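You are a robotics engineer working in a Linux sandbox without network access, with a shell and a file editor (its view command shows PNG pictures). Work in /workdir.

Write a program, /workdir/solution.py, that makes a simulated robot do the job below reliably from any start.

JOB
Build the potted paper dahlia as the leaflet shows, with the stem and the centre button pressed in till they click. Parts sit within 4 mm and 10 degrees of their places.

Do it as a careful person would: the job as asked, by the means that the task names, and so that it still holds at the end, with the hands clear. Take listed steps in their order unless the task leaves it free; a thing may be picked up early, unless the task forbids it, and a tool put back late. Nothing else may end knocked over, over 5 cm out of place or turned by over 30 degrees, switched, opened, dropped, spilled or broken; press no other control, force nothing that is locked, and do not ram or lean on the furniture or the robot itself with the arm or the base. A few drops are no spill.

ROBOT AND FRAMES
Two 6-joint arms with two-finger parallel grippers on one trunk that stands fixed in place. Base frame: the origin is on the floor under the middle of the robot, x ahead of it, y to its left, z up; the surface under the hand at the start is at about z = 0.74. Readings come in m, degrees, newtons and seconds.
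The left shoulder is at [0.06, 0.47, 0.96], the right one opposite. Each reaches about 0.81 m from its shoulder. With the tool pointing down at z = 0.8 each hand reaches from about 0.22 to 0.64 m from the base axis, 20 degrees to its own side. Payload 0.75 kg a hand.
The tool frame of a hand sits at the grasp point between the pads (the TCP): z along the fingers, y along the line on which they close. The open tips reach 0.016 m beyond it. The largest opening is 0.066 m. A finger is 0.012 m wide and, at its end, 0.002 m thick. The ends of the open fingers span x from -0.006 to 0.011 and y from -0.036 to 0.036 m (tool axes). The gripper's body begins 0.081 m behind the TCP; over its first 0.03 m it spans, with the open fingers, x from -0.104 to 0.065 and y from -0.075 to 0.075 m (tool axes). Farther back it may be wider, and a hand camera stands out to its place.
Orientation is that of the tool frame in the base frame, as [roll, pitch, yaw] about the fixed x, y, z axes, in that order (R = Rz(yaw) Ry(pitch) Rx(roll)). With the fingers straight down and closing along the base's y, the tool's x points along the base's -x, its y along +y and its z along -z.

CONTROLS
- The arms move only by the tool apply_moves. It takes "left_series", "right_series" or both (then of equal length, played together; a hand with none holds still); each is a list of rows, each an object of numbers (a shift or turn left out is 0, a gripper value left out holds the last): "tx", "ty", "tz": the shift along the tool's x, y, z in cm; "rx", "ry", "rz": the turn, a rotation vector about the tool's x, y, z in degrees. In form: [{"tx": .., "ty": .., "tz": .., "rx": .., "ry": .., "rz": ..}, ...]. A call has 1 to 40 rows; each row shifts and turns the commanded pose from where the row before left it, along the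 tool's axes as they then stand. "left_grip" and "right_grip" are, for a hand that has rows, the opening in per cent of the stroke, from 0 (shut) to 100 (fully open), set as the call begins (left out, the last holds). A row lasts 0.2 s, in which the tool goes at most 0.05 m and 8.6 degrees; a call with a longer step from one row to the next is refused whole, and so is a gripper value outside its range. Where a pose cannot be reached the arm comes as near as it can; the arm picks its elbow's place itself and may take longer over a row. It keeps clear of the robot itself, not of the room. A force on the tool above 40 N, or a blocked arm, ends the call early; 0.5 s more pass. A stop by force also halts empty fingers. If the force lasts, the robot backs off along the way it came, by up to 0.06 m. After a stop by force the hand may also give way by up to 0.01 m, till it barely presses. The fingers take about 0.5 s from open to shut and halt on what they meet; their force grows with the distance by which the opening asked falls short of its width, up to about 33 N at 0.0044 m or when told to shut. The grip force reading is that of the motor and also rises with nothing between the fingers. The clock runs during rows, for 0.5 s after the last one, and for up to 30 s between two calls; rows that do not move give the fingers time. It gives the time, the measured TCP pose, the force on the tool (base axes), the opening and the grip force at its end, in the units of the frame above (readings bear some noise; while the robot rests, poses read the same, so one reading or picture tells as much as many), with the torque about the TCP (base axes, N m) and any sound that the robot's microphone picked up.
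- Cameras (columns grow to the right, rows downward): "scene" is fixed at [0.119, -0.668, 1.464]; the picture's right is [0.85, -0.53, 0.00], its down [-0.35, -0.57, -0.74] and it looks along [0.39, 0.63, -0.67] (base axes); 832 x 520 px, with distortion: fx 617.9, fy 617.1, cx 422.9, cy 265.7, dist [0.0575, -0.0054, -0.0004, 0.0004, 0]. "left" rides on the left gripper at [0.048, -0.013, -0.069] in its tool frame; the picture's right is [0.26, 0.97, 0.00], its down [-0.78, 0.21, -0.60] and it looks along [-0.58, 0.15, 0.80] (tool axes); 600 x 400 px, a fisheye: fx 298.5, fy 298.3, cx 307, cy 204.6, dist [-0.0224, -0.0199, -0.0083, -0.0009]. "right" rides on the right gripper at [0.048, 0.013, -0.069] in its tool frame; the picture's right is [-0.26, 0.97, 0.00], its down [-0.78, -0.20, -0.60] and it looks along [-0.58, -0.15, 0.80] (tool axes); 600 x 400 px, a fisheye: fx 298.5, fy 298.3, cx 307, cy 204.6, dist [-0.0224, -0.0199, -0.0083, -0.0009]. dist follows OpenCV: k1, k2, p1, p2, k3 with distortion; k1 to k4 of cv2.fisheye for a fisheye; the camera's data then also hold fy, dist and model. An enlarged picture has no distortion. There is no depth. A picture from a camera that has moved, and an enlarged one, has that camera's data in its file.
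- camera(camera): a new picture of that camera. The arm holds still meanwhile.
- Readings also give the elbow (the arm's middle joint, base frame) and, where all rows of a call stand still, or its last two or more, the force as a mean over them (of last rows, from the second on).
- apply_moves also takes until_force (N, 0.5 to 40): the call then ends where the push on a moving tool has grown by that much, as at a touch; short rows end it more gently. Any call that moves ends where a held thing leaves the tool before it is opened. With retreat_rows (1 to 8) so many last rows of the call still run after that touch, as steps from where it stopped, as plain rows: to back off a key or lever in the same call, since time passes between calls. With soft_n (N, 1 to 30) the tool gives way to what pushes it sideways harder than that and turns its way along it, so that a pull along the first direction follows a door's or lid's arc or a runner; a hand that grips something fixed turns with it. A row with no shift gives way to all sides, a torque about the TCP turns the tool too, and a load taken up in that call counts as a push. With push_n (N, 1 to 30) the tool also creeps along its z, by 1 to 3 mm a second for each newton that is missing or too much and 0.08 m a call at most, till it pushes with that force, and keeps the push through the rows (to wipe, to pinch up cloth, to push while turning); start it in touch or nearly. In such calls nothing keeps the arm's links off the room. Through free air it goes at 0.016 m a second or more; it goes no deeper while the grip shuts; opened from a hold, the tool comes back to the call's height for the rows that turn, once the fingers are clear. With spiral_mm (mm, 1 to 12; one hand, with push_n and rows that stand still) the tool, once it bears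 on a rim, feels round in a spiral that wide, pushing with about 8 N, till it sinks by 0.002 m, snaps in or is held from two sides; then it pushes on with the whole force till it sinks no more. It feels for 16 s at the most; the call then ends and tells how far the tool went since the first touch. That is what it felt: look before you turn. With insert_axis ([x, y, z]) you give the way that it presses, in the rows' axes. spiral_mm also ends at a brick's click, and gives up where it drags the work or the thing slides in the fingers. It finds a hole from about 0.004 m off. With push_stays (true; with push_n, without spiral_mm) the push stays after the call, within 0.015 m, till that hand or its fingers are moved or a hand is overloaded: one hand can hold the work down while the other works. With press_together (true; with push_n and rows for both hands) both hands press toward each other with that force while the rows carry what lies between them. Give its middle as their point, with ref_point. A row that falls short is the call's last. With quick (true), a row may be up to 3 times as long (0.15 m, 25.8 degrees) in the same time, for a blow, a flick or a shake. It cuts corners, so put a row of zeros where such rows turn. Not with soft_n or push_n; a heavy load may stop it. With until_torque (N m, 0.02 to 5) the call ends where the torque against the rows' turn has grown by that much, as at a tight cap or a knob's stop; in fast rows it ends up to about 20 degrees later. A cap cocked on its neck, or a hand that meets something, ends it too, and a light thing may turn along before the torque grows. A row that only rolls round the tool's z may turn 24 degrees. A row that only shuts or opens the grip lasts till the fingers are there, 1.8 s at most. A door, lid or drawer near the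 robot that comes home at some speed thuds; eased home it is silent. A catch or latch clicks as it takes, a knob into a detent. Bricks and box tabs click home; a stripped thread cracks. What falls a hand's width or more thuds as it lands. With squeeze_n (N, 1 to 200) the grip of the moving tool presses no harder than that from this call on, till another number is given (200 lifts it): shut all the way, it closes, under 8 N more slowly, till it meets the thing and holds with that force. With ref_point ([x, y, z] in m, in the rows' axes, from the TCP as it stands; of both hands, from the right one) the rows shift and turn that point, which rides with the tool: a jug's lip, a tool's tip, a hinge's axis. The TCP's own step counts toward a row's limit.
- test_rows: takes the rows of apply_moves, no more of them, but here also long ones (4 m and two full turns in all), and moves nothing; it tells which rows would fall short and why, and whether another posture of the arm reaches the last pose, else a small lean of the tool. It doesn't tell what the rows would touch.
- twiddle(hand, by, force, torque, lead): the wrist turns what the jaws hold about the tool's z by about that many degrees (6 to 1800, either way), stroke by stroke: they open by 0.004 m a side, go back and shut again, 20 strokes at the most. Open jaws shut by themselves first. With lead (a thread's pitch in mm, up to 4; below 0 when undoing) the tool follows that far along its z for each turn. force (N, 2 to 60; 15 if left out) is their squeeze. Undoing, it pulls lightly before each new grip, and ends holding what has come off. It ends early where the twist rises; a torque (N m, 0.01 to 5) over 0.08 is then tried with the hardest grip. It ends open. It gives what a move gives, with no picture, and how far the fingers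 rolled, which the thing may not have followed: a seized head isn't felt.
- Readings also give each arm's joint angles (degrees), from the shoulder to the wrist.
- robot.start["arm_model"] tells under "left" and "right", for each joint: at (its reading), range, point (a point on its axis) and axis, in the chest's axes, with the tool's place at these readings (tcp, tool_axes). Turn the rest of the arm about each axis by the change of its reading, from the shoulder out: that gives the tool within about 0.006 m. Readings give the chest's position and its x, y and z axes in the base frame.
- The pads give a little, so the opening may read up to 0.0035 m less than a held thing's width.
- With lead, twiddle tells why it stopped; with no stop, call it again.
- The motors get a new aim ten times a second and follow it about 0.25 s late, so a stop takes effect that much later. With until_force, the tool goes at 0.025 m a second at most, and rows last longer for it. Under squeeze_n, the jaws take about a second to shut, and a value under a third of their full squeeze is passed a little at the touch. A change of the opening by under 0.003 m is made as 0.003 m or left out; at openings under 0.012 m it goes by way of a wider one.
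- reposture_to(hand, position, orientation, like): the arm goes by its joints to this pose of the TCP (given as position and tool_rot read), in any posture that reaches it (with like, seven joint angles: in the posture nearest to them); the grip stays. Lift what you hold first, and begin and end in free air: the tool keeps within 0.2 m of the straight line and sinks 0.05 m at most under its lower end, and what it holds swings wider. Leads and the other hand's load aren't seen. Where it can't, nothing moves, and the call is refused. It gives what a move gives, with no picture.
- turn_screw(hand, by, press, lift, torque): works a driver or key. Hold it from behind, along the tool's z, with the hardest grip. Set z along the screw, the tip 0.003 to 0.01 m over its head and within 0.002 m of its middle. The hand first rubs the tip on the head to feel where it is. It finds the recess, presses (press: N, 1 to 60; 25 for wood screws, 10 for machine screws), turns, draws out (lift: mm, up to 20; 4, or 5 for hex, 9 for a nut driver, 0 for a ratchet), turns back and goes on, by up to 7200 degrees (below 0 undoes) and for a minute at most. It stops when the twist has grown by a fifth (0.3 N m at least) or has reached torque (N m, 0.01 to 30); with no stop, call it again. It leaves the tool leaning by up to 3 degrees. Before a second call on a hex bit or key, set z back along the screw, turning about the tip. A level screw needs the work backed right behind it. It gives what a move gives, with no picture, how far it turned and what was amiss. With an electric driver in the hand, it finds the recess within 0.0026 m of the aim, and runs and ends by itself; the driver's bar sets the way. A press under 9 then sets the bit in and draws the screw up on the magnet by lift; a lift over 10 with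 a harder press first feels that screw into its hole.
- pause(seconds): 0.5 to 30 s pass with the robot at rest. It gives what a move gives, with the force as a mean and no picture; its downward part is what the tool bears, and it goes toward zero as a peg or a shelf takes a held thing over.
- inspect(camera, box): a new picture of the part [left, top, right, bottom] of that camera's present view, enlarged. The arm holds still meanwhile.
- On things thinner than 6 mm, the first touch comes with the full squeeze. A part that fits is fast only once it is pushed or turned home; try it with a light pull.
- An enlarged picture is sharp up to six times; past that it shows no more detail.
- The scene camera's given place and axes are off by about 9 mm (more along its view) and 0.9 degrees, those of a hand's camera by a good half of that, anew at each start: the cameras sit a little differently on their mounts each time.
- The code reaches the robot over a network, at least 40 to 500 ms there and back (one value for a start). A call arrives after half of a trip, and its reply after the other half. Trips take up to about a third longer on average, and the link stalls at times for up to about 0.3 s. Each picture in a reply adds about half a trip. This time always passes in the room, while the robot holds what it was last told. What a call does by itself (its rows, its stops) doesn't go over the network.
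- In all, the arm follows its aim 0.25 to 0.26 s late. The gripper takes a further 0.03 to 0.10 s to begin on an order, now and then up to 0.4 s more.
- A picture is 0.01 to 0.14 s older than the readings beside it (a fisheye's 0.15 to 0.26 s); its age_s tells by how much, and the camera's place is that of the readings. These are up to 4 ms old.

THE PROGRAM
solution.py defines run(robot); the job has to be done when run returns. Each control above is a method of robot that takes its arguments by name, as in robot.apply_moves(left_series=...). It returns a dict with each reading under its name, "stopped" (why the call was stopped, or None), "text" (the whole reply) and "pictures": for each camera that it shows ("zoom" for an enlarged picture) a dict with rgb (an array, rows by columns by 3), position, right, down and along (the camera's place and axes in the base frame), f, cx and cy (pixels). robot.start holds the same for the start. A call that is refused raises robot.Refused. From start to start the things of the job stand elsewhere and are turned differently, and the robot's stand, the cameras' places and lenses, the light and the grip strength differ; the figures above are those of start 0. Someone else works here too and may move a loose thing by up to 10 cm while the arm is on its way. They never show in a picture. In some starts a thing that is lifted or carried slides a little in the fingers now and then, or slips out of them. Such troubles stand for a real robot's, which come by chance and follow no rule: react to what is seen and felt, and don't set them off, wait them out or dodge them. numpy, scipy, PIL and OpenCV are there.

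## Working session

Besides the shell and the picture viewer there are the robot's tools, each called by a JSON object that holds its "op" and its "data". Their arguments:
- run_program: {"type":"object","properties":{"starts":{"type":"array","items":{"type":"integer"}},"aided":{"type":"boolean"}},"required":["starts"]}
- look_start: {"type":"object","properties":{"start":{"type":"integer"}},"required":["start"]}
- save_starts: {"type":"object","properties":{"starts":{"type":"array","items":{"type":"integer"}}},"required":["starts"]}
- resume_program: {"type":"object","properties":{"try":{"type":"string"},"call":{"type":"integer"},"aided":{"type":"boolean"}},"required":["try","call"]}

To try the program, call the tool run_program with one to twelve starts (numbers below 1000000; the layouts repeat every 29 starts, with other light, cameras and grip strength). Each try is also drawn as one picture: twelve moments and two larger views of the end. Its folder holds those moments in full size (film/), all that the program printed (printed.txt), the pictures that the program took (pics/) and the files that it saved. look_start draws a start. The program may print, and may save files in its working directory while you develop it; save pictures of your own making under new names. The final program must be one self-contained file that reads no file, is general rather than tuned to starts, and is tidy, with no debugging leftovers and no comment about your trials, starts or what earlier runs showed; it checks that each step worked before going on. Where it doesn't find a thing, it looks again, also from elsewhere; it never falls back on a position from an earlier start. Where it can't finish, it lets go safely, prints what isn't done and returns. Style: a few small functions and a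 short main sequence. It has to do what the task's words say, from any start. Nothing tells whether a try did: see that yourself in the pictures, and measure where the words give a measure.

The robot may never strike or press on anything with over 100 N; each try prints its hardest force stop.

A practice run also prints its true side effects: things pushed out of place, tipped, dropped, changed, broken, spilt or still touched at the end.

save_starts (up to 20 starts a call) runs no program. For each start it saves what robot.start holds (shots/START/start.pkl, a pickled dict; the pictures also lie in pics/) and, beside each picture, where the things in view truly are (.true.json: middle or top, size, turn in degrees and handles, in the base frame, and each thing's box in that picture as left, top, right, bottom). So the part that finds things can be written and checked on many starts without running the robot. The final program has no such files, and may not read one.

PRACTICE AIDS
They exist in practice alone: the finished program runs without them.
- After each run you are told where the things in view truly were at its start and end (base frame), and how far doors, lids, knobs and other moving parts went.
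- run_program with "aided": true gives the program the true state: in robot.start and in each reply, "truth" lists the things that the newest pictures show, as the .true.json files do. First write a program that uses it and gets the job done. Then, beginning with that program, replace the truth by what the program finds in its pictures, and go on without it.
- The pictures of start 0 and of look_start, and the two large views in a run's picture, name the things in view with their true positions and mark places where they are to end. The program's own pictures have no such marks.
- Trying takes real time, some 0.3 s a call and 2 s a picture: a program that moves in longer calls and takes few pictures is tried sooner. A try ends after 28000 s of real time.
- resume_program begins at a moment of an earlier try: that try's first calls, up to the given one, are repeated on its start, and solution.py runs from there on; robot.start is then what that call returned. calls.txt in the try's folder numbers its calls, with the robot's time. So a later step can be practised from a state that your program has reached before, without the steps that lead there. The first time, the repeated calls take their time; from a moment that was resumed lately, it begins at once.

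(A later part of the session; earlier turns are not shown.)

```bash
cd /workdir && wc -l src/*.py && ls dev | head -100
```

```text
   16 src/00_head.py
   34 src/05_kit.py
   99 src/10_geometry.py
   67 src/20_view.py
  148 src/30_find.py
  112 src/35_fine.py
   96 src/37_fallen.py
  195 src/40_arm.py
   60 src/50_calibrate.py
   96 src/60_plan.py
  262 src/70_bench.py
  439 src/80_steps.py
   52 src/90_main.py
 1676 total
build.sh
cache_3317_1219.pkl
cache_3646_2037.pkl
cal010.pkl
calyx.pkl
camlib.py
colstat.py
common.py
data.py
dbg.py
e10.py
e11.py
e12.py
e13.py
e14.py
e15.py
e16.py
e17.py
e18.py
e19.py
e2.py
e20.py
e21.py
e22.py
e23.py
e24.py
e25.py
e26.py
e3.py
e4.py
e5.py
e6.py
e7.py
e8.py
e9.py
ed.py
end.py
fitmodel.py
gridview.py
kin.py
leafrect.py
lib.py
mksol.sh
obs.pkl
pnp.py
rec.sh
resume.py
save.py
show.sh
st.sh
t1.py
t10.py
t11.py
t12.py
t13.py
t14.py
t15.py
t16.py
t17.py
t18.py
t19.py
t2.py
t20.py
t21.py
t22.py
t23.py
t24.py
t25.py
t26.py
t27.py
t28.py
t29.py
t3.py
t30.py
t31.py
t32.py
t33.py
t34.py
t35.py
t36.py
t37.py
t38.pkl
t38.py
t39.py
t4.py
t40.py
t41.py
t42.py
t43.py
t44.py
t45.py
t46.py
t47.py
t48.py
t49.py
t5.py
t50.py
t51.py
t52.py
t53.py
```

```bash
cd /workdir && cat src/80_steps.py src/90_main.py
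```

```text
# ---------------------------------------------------------------- the stem

STEM_GRIP = frame((-0.004, 0, 0.008))  # from the stem's axis to the fingertips
STEM_TILT, STEM_GRIP_HEIGHT, HOLDER_FLOOR = 64, 0.092, 0.008


def holds(arm, width):
    return -0.006 < arm.reading("finger_gap") - width < 0.003


def stem_stance(bench, point):
    low = np.vstack([bench.fixtures()[:-1], bench.flower(0)[:1], *map(footprint, bench.loose)])
    ways = [way for way in stances(bench.arms[:1], point, [STEM_TILT], low) if not skew_side(way, point)]
    if not ways:
        raise Mishap("the hand has no room for the stem")
    return ways[0]


def find_stem_top(arm, guess, enough):
    view = arm.zoom(guess, 0.03)
    found, shows = find_circles(view, guess, 0.016, (STEM_FLAT,), bright=True)
    dbg_view('top', view, guess=guess, found=found, shows=shows, off=(found - guess) * 1000)
    if shows < enough:
        raise Mishap("the stem's top is not in its place")
    return found


def take_stem(bench):
    """Draws the stem from its holder; gives the arm that has it."""
    point = bench.holder + (HOLDER_FLOOR + STEM_GRIP_HEIGHT) * UP
    stance = stem_stance(bench, point)
    arm = stance.arm
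    bench.go_above(arm, posed(stance, point) @ STEM_GRIP)
    arm.grip(FULL_OPENING)
    find_stem_top(arm, bench.holder + (HOLDER_FLOOR + STEM_LENGTH) * UP, 0.7)
    arm.lower(posed(stance, point + 0.03 * UP) @ STEM_GRIP)
    view = arm.look()
    ends, width, shows = trace_stem(view, point - 0.04 * UP, point + 0.04 * UP, 0.012)
    dbg_view('stem', view, ends=ends, width=width, shows=shows)
    if shows < 0.6:
        raise Mishap("the stem is not in its place")
    low, high = view.eye + (ends - view.eye) * 1.97 * STEM_RADIUS / width
    grasp = posed(stance, low + (high - low) * (point - low)[2] / (high - low)[2]) @ STEM_GRIP
    arm.lower(grasp)
    arm.grip(0.0, squeeze_n=200)
    if not holds(arm, 2 * STEM_RADIUS):
        raise Mishap("the fingers missed the stem")
    arm.origin = grasp
    arm.lift(grasp, 0.1)
    return arm


def sight_stem(bench, arm, skew):
    """Looks at the held stem from one side. Gives the hole's place, the normal and the distance from there of the plane through
    the eye and the stem, and the pose of the holding hand, which sinks a little as it waits; None if they don't show."""
    watcher = bench.other(arm)
    azimuth = bearing(bench.pot - shoulder(watcher.hand)) + skew
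    watcher.swing(at_travel(watcher, frame(bench.pot - 0.14 * heading(azimuth), hand_rotation(azimuth, 44))))
    view = watcher.zoom(bench.pot + 0.025 * UP, 0.05)
    hole, round_ = find_circles(view, bench.pot, 0.014, (POT_MOUTH,))
    ends, _, shows = trace_stem(view, hole + 0.034 * UP, hole + 0.074 * UP, 0.014)
    dbg_view('hole', view, hole=hole, round=round_, ends=ends, shows=shows, hand=arm.pose[:3, 3] * 1000, tip=apply(arm.pose, arm.focus) * 1000)
    normal = unit(np.cross(*(ends - view.eye)))
    return (hole, normal, normal @ (view.eye - hole), arm.pose) if round_ > 0.9 and shows > 0.5 else None


def measure_stem(bench, arm, hold):
    """The pose of the stem's foot in the hand, brought up to date by the other hand's camera; None if it doesn't show above the hole."""
    watcher = bench.other(arm)
    dbg('before', arm.pose[:3, 3] * 1000, apply(arm.pose, arm.focus) * 1000)
    sights = [sight_stem(bench, arm, skew) for skew in np.array([30, -30]) * np.sign(watcher.aim[5] * SIDE[watcher.hand])]
    if not all(sights):
        return None
    bench.pot = np.mean([hole for hole, *_ in sights], axis=0)
    planes = np.array([np.r_[normal, -normal @ bench.pot - distance] @ hand @ hold for _, normal, distance, hand in sights])
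    low, high = (np.r_[np.linalg.solve(planes[:, :2], -planes[:, 2:] @ (height, 1)), height] for height in (0.0, 0.05))
    dbg('hole', low * 1000, np.degrees(np.cross(UP, unit(high - low))), (sights[0][0] - sights[1][0]) * 1000)
    return hold @ frame(low, turn(np.degrees(np.cross(UP, unit(high - low)))))


def try_hole(arm, pose):
    """Lines the stem's foot up with the hole; tells whether it goes in at a light touch."""
    for _ in range(4):
        arm.lift(raised(pose, 0.01), 0.025)
        if apart(arm.lower(raised(pose, 0.0065)), (0, 0)) < 0.0011:
            break
        dbg('gate', arm.miss(raised(pose, 0.0065)) * 1000)
    entered = all(arm.lower(raised(pose, -depth), give=0.0035)[2] < 0.003 for depth in (0.0, 0.008))
    dbg('entry', entered, arm.miss(pose) * 1000)
    return entered


def enter_hole(bench, arm):
    """Sets the held stem into the hole; gives the hand's pose for its foot in the hole's mouth."""
    hold = np.linalg.inv(frame(STEM_GRIP_HEIGHT * UP, hand_rotation(0, STEM_TILT)) @ STEM_GRIP)
    for _ in range(10):
        upright = about_z(stem_stance(bench, bench.pot + (STEM_GRIP_HEIGHT - STEM_DEPTH) * UP).azimuth)
        pose = frame(bench.pot, upright) @ np.linalg.inv(hold)
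        bench.rest(bench.other(arm))
        arm.swing(raised(pose, 0.06))
        arm.focus = hold[:3, 3]
        arm.lower(raised(pose, 0.026))
        seen = measure_stem(bench, arm, hold)
        if seen is not None:
            arm.origin, hold, arm.focus = arm.origin @ hold @ np.linalg.inv(seen), seen, seen[:3, 3]
            pose = frame(bench.pot, upright) @ np.linalg.inv(hold)
            if try_hole(arm, pose):
                return pose
        arm.lift(pose, 0.08)
        if seen is None:
            bench.find_pot(bench.other(arm))
    raise Mishap("the stem does not enter the hole")


def plant_stem(bench):
    arm = take_stem(bench)
    pose, snaps = enter_hole(bench, arm), arm.snaps
    bench.planted, arm.origin = True, None
    arm.lower(raised(pose, 0.005 - STEM_DEPTH))
    if arm.snaps == snaps:
        arm.press(pose[2, 3] - STEM_DEPTH - 0.007)
    bench.clicked = arm.snaps > snaps
    dbg('planted', bench.clicked, arm.miss(pose) * 1000)
    arm.release(FULL_OPENING)
    bench.rest(bench.other(arm))


def look_at_top(bench, stance):
    """Finds the planted stem's top with an empty hand, in the posture in which that hand is going to work there."""
    bench.go_above(stance.arm, posed(stance, bench.top))
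    stance.arm.grip(0.04)
    bench.pot = np.r_[find_stem_top(stance.arm, bench.top, 1.05)[:2], PLASTER]
    return bench.top


def look_at_button(bench, stance):
    """The top of the button that sits on the stem."""
    bench.go_above(stance.arm, posed(stance, bench.top))
    stance.arm.grip(0.04)
    view = stance.arm.zoom(bench.top, 0.03)
    rim, shows = find_circles(view, bench.top + 0.004 * UP, 0.007, (PARTS["button"].hub,))
    dbg_view('cap', view, guess=bench.top, found=rim, shows=shows, off=(rim - bench.top) * 1000)
    if shows < 1.0:
        bench.built, bench.clicked, bench.handled, bench.offered = ORDER[:-1], True, "button", True
        raise Mishap("the button is not on the stem")
    return rim + 0.006 * UP


def press_home(bench):
    """Presses on the stem or on the button from above, with the fingertips nearly shut, till it clicks."""
    for stance in stances(bench.arms, bench.top, THREADING_TILTS, bench.leaflet)[:9:3]:
        arm, snaps = stance.arm, stance.arm.snaps
        top = look_at_button(bench, stance) if bench.built else look_at_top(bench, stance)
        arm.grip(0.005 if bench.built else 0.002)
        arm.settle(posed(stance, top + 0.005 * UP))
        arm.lower(posed(stance, top + 0.001 * UP))
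        arm.press(top[2] - 0.008)
        bench.clicked = arm.snaps > snaps
        dbg('pressed', bench.clicked, (arm.pose[:3, 3] - top) * 1000)
        arm.lift(arm.pose, TRAVEL - arm.pose[2, 3])
        if bench.clicked:
            return
    raise Mishap("there was no click")


# ---------------------------------------------------------------- the layers

HUB_AHEAD = 0.0025  # of the fingertips' lowest corner, so that it lies well on the pads
SQUEEZE = 6


def measure_hold(arm, part, hold):
    """The pose of a held part's top in the hand, brought up to date by a picture."""
    view = arm.zoom((arm.pose @ hold)[:3, 3], part.hub + 0.008)
    guess = view.hand @ hold
    top, shows = find_hub(view, part, guess[:3, 3], 0.005, 0.005)
    foot, through = find_circles(view, top - (part.height - 0.0006) * guess[:3, 2], 0.0035, (BORE,), [top - 0.0006 * UP])
    dbg_view('hold', view, top=top, shows=shows, foot=foot, through=through, moved=(top - guess[:3, 3]) * 1000, at=apply(np.linalg.inv(view.hand), top) * 1000)
    if shows < 1.0:
        raise Mishap("a part is not held as it should be")
    lean = np.cross(guess[:3, 2], unit(top - foot)) if through > 1.25 else np.zeros(3)
    return np.linalg.inv(view.hand) @ frame(top, turn(np.degrees(lean)) @ guess[:3, :3])


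def measure_turn(arm, part, hold):
    """The same for the part's turn."""
    if not part.tips:
        return hold
    view = arm.zoom((arm.pose @ hold)[:3, 3], 0.65 * part.length)
    held = view.hand @ hold
    off = turned_by(view, held[:3, 3], part, bearing(held[:3, 0]))
    dbg_view('petals', view, top=held[:3, 3], turn=bearing(held[:3, 0]), off=off)
    return hold @ frame(rotation=about_z(off))


def find_again(arm, thing):
    """The middle of a part's top, from just above it."""
    part = PARTS[thing.name]
    view = arm.zoom(thing.position, part.hub + 0.015)
    top, shows = find_hub(view, part, thing.position, 0.008, 0.004, thing.lean)
    dbg_view('hover', view, name=thing.name, top=top, shows=shows, off=(top - thing.position) * 1000)
    if shows < (1.0 if askew(thing) else 1.3):
        raise Mishap(f"the {thing.name} is not in its place")
    return top


def opening_for(part):
    return 2.2 * part.hub + 0.006


def let_go(arm, part):
    """In the narrow cup of the cream ring the fingers would wedge if they opened as wide as elsewhere."""
    arm.release(2 * part.hub + (0.0045 if part is PARTS["cream ring"] else 0.01))


def grasp_hub(bench, thing, stance):
    """Shuts the fingers on a part's hub; gives the pose of its top in the hand, with x toward a tip."""
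    arm, part, bench.handled = stance.arm, PARTS[thing.name], thing.name
    grasp = posed(stance, pinch_point(thing))
    bench.go_above(arm, grasp)
    arm.grip(opening_for(part) + 0.011 * apart(thing.lean[:, 2], (0, 0)))
    arm.lower(raised(grasp, 0.026), shake=True)
    if not lying(thing):
        thing = thing._replace(position=find_again(arm, thing))
        grasp = posed(stance, pinch_point(thing) - HUB_AHEAD * thing.lean @ heading(stance.azimuth))
    arm.lower(grasp, shake=True)
    arm.grip(0.0, squeeze_n=SQUEEZE)
    dbg('gripped', arm.reading('finger_gap'), (arm.pose - grasp)[:3, 3] * 1000)
    if not (holds(arm, 2 * part.hub) or lying(thing) and holds(arm, part.height)):
        bench.misses.append((thing.position, arm.hand, stance.azimuth))
        raise Mishap(f"the fingers missed the {thing.name}")
    arm.origin = grasp
    return np.linalg.inv(arm.pose) @ frame(thing.position, thing.lean @ about_z(thing.turn))


def take(bench, thing, stance):
    """Takes a loose part and lifts it clear; gives the pose of its top in the hand."""
    arm, part, shift = stance.arm, PARTS[thing.name], bench.way_out(thing, bench.layers)
    hold = grasp_hub(bench, thing, stance)
    if shift.any():
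        arm.lift(arm.origin, 0.015)
        arm.origin = frame(shift) @ arm.origin
        arm.step(raised(arm.origin, 0.025))
    if not askew(thing):
        arm.lift(arm.origin, 0.04)
        hold = measure_turn(arm, part, measure_hold(arm, part, hold))
    arm.lift(arm.origin, TRAVEL - arm.origin[2, 3])
    return hold


def put_down(bench, arm, pose):
    opening = arm.reading("finger_gap") + 0.0055
    bench.go_above(arm, pose)
    arm.lower(pose)
    arm.release(opening)


def relocate(bench, thing, ways=None):
    """Moves a part to where it is handier; tells whether there is a way to do that."""
    part, plan = PARTS[thing.name], bench.better_place(thing, bench.ways_to(thing, TILTS, bench.layers) if ways is None else ways)
    if plan:
        taking, dropping, moved = plan
        dbg('=== relocate', thing.name, taking.arm.hand, *taking[2:4], taking.strain, moved.position, *dropping[2:4])
        hold = take(bench, thing, taking)
        pose = posed(dropping, pinch_point(moved))
        top, foot = apply(pose @ hold, [(0, 0, 0), -part.height * UP])
        pose = raised(pose, TABLE + part.hub * apart(top, foot) / part.height - min(top[2], foot[2]))
        put_down(bench, taking.arm, pose)
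        moved = moved._replace(position=(pose @ hold)[:3, 3], turn=bearing((pose @ hold)[:3, 0]))
        bench.loose, bench.handled = [moved if t is thing else t for t in bench.loose], None
    return plan is not None


def lay_straight(bench, thing):
    """A sleeve that can't be stood up where it lies is shifted first."""
    if lying(thing):
        return any(relocate(bench, end) for end in both_ends(thing)) or relocate(bench, thing, bench.ways_to_shift(thing))
    return relocate(bench, thing)


def take_stock(bench):
    """Surveys the table, and lays parts that have fallen askew in free places, the uppermost first."""
    for _ in range(6):
        bench.survey()
        if "large leaves" not in bench.built:
            bench.choose_turn()
        thing = max(filter(askew, bench.loose), key=lambda t: t.position[2] - PARTS[t.name].height, default=None)
        if thing is None:
            return
        if not lay_straight(bench, thing):
            break
    raise Mishap(f"the {thing.name} can't be laid straight")


def make_room(bench):
    """Moves parts that the flower would hem in; before the stem is planted, only those that it would make hard to get at."""
    for thing in bench.loose:
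        if bench.hemmed_in(thing) and (bench.planted or bench.effort(thing, 0) > max(TIGHT, bench.effort(thing, None))):
            relocate(bench, thing)


def bring(bench, stance, part, hold):
    """Carries a held part above the stem, in that turn of the leaflet's which is nearest to the planned stance;
    gives the hand's pose for its foot level with the stem's tip."""
    planned = bearing((posed(stance, bench.pot) @ hold)[:3, 0])
    turns = bench.turn + part.turn + np.arange(0, 360, period(part)) if part.tips else planned + np.arange(-30, 31, 10)
    top = bench.release_point(len(bench.built)) + (part.height - part.pinch) * UP
    scores = {right + off: strain(stance.arm, frame(top, about_z(right + off)) @ np.linalg.inv(hold), bench.leaflet, 0.4 * SLACK)
              + abs(wrap(right - planned)) / 60 + abs(off) / 3 for right in turns for off in (0, -2, 2, -4, 4)}
    dbg('turn', planned, min(scores, key=scores.get), min(scores.values()))
    if min(scores.values()) == np.inf:
        raise Mishap("the part lies turned too far in the fingers")
    pose = frame(bench.top + part.height * UP, about_z(min(scores, key=scores.get))) @ np.linalg.inv(hold)
    bench.go_above(stance.arm, pose)
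    return pose


def is_on_stem(arm, part, hold, pose):
    """Whether a part that has taken the stem's tip slides on until the tip shows at the top of its bore."""
    if arm.lower(raised(pose, -part.height))[2] > 0.0045:
        return False
    view = arm.zoom((arm.pose @ hold)[:3, 3], part.hub + 0.008)
    found, shows = find_circles(view, np.r_[(view.hand @ hold)[:2, 3], STEM_TOP], 0.002, (STEM_FLAT,), bright=True)
    dbg_view('in', view, top=found, shows=shows)
    return shows > 1.2


def enter_bore(bench, stance, part, hold):
    """Sets a held part on the stem's tip; gives the hand's pose for the part's foot level with the tip, and the hold."""
    arm, planned = stance.arm, hold
    pose = bring(bench, stance, part, hold)
    for _ in range(6):
        arm.lower(raised(pose, 0.011))
        if part is PARTS["button"]:
            arm.grip(0.0, squeeze_n=200)
        hold = measure_turn(arm, part, measure_hold(arm, part, hold))
        arm.focus = apply(hold, -part.height * UP)
        if np.linalg.norm(turn_of(planned[:3, :3].T @ hold[:3, :3])) > 4:
            dbg('shifted', turn_of(planned[:3, :3].T @ hold[:3, :3]))
            arm.lift(pose, TRAVEL - pose[2, 3])
            pose, planned = bring(bench, stance, part, hold), hold
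        pose = frame(bench.top - apply(pose, arm.focus)) @ pose
        arm.settle(raised(pose, 0.004))
        miss = arm.lower(raised(pose, -0.006), shake=True)
        dbg('entry', miss * 1000)
        if miss[2] < 0.0033 and (part is PARTS["button"] or is_on_stem(arm, part, hold, pose)):
            return pose, hold
        arm.lift(pose, 0.028)
    raise Mishap("a part does not go on the stem")


def layer_turn(bench, arm, layer, lifted=0.0):
    """How far a layer is turned from the leaflet's turn."""
    part, top = PARTS[ORDER[layer]], np.r_[bench.pot[:2], seat_height(layer + 1) + lifted]
    view = arm.zoom(top, 0.6 * part.length)
    off = wrap(turned_by(view, top, part, bench.turn + part.turn), period(part))
    dbg_view('seated', view, top=top, name=ORDER[layer], turn=bench.turn + part.turn, off=off)
    return off


def twist(bench, arm, layer):
    """Lifts the layer that the hand holds on the stem a little, and sets it down again in the leaflet's turn."""
    start = arm.pose
    arm.lift(start, 0.005)
    off = layer_turn(bench, arm, layer, (arm.pose - start)[2, 3])
    for angle in np.linspace(0, off, 2 + int(abs(off) / 3))[1:]:
        end = frame(bench.pot, about_z(-angle)) @ frame(-bench.pot) @ start
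        arm.step(raised(end, 0.005))
    arm.lower(raised(end, 0.002), shake=True)
    dbg('turned', arm.reading('finger_gap'), arm.miss(end) * 1000)


def turn_layer(bench, arm, layer):
    """Takes the top layer by its hub again, from the side if it lies far below the stem's tip, and turns it right."""
    part, columns = PARTS[ORDER[layer]], np.vstack([bench.fixtures(), *map(footprint, bench.loose)])
    point = np.r_[bench.pot[:2], seat_height(layer) + part.pinch + 0.001]
    deep = point[2] < STEM_TOP - GUIDED - 0.005
    ways = stances([arm], point, (55, 62) if deep else THREADING_TILTS, columns)
    ways = [way for way in ways if sum(other.tilt == way.tilt and abs(other.azimuth - way.azimuth) < 20 for other in ways) > 12] or ways
    if not ways:
        return
    grasp = posed(ways[0], point - (0 if deep else HUB_AHEAD) * heading(ways[0].azimuth))
    arm.swing(at_travel(arm, grasp))
    with suppress(Mishap):  # a layer that slips stays on the stem and is looked at again
        for deeper in (0.0, 0.002):
            arm.grip(opening_for(part) + 0.006 * deep)
            arm.lower(raised(grasp, -deeper), shake=True)
            arm.grip(0.0, squeeze_n=2 * SQUEEZE)
            dbg('regrip', ways[0][2:4], arm.reading('finger_gap'), arm.miss(grasp) * 1000)
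            if holds(arm, 2 * part.hub):
                twist(bench, arm, layer)
                break
    let_go(arm, part)


def check_turn(bench, stance):
    """The large leaves set the flower's turn for as long as they show; a top layer that is off is turned right."""
    layer, leaves = len(bench.built) - 1, ORDER.index("large leaves")
    for _ in range(5 if layer >= leaves else 0):
        stance.arm.grip(FULL_OPENING)
        if layer < ORDER.index("crimson ring"):
            bench.turn += layer_turn(bench, stance.arm, leaves)
        if layer == leaves or not PARTS[ORDER[layer]].tips or abs(layer_turn(bench, stance.arm, layer)) < 5:
            break
        turn_layer(bench, stance.arm, layer)
        look_at_top(bench, stance)


def thread(bench, thing, taking, putting):
    """Puts a part on the stem as the next layer."""
    arm, part = taking.arm, PARTS[thing.name]
    dbg('=== thread', thing.name, arm.hand, *taking[2:4], *putting[2:4], taking.strain, putting.strain)
    look_at_top(bench, putting)
    check_turn(bench, putting)
    hold = take(bench, thing, taking)
    bench.offered = True
    pose, hold = enter_bore(bench, putting, part, hold)
    if thing.name == "button" and np.linalg.norm((measure_hold(arm, part, hold) - hold)[:3, 3]) > 0.003:
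        raise Mishap("the button has given way in the fingers")
    snaps, depth = arm.snaps, STEM_TOP + part.pinch - bench.release_point(len(bench.built))[2]
    bench.count_in(thing.name)
    bench.loose, arm.origin = [t for t in bench.loose if t is not thing], None
    if thing.name == "button":
        arm.press(pose[2, 3] - 0.014)
        bench.clicked = arm.snaps > snaps
    else:
        arm.lower(raised(pose, -depth))
    dbg('release', bench.clicked, wrap(bearing((arm.pose @ hold)[:3, 0]) - bench.turn - part.turn, period(part)) if part.tips else 0, arm.miss(raised(pose, -depth)) * 1000)
    let_go(arm, part)


def add_layer(bench):
    thing, route = bench.next_part()
    if route:
        thread(bench, thing, *route[1:])
    elif not relocate(bench, thing):
        raise Mishap(f"there is no way to the {thing.name}")


# ---------------------------------------------------------------- the job

MISHAPS = 12  # how many are put up with


def clear_hands(bench):
    """Puts back whatever a hand still holds and takes both hands out of the way."""
    for arm in sorted(bench.arms, key=lambda arm: arm.pose[2, 3]):
        arm.reset(arm.joints)
        arm.focus = np.zeros(3)
        if arm.origin is not None and arm.reading("finger_gap") > 0.004:
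            arm.lift(arm.pose, TRAVEL - arm.pose[2, 3])
            put_down(bench, arm, arm.origin)
        elif arm.origin is not None or arm.pose[2, 3] < TRAVEL - 0.012:
            arm.release(arm.reading("finger_gap") + 0.006)
    for arm in bench.arms:
        bench.rest(arm)


def build(bench):
    """Carries on from whatever is done already."""
    take_stock(bench)
    dbg_state(bench, 'surveyed')
    if not bench.planted:
        make_room(bench)
        plant_stem(bench)
        dbg_state(bench, 'planted')
    if not bench.clicked:
        press_home(bench)
    make_room(bench)
    while bench.built != ORDER:
        add_layer(bench)
        dbg_state(bench, str(len(bench.built)))
    if not bench.clicked:
        press_home(bench)


def run(robot):
    bench = Bench(robot)
    for attempt in range(MISHAPS + 2):
        try:
            clear_hands(bench)
            if bench.finished or attempt >= MISHAPS:
                break
            build(bench)
        except (Mishap, robot.Refused) as mishap:
            print(f"Starting over, because {mishap}.")
            dbg('MISHAP', mishap)
    missing = ["the stem"] * (not bench.planted) + ORDER[len(bench.built):] + ["the last click"] * (not bench.clicked)
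    print("The dahlia is built." if bench.finished else f"Not done: {', '.join(missing)}.")
```

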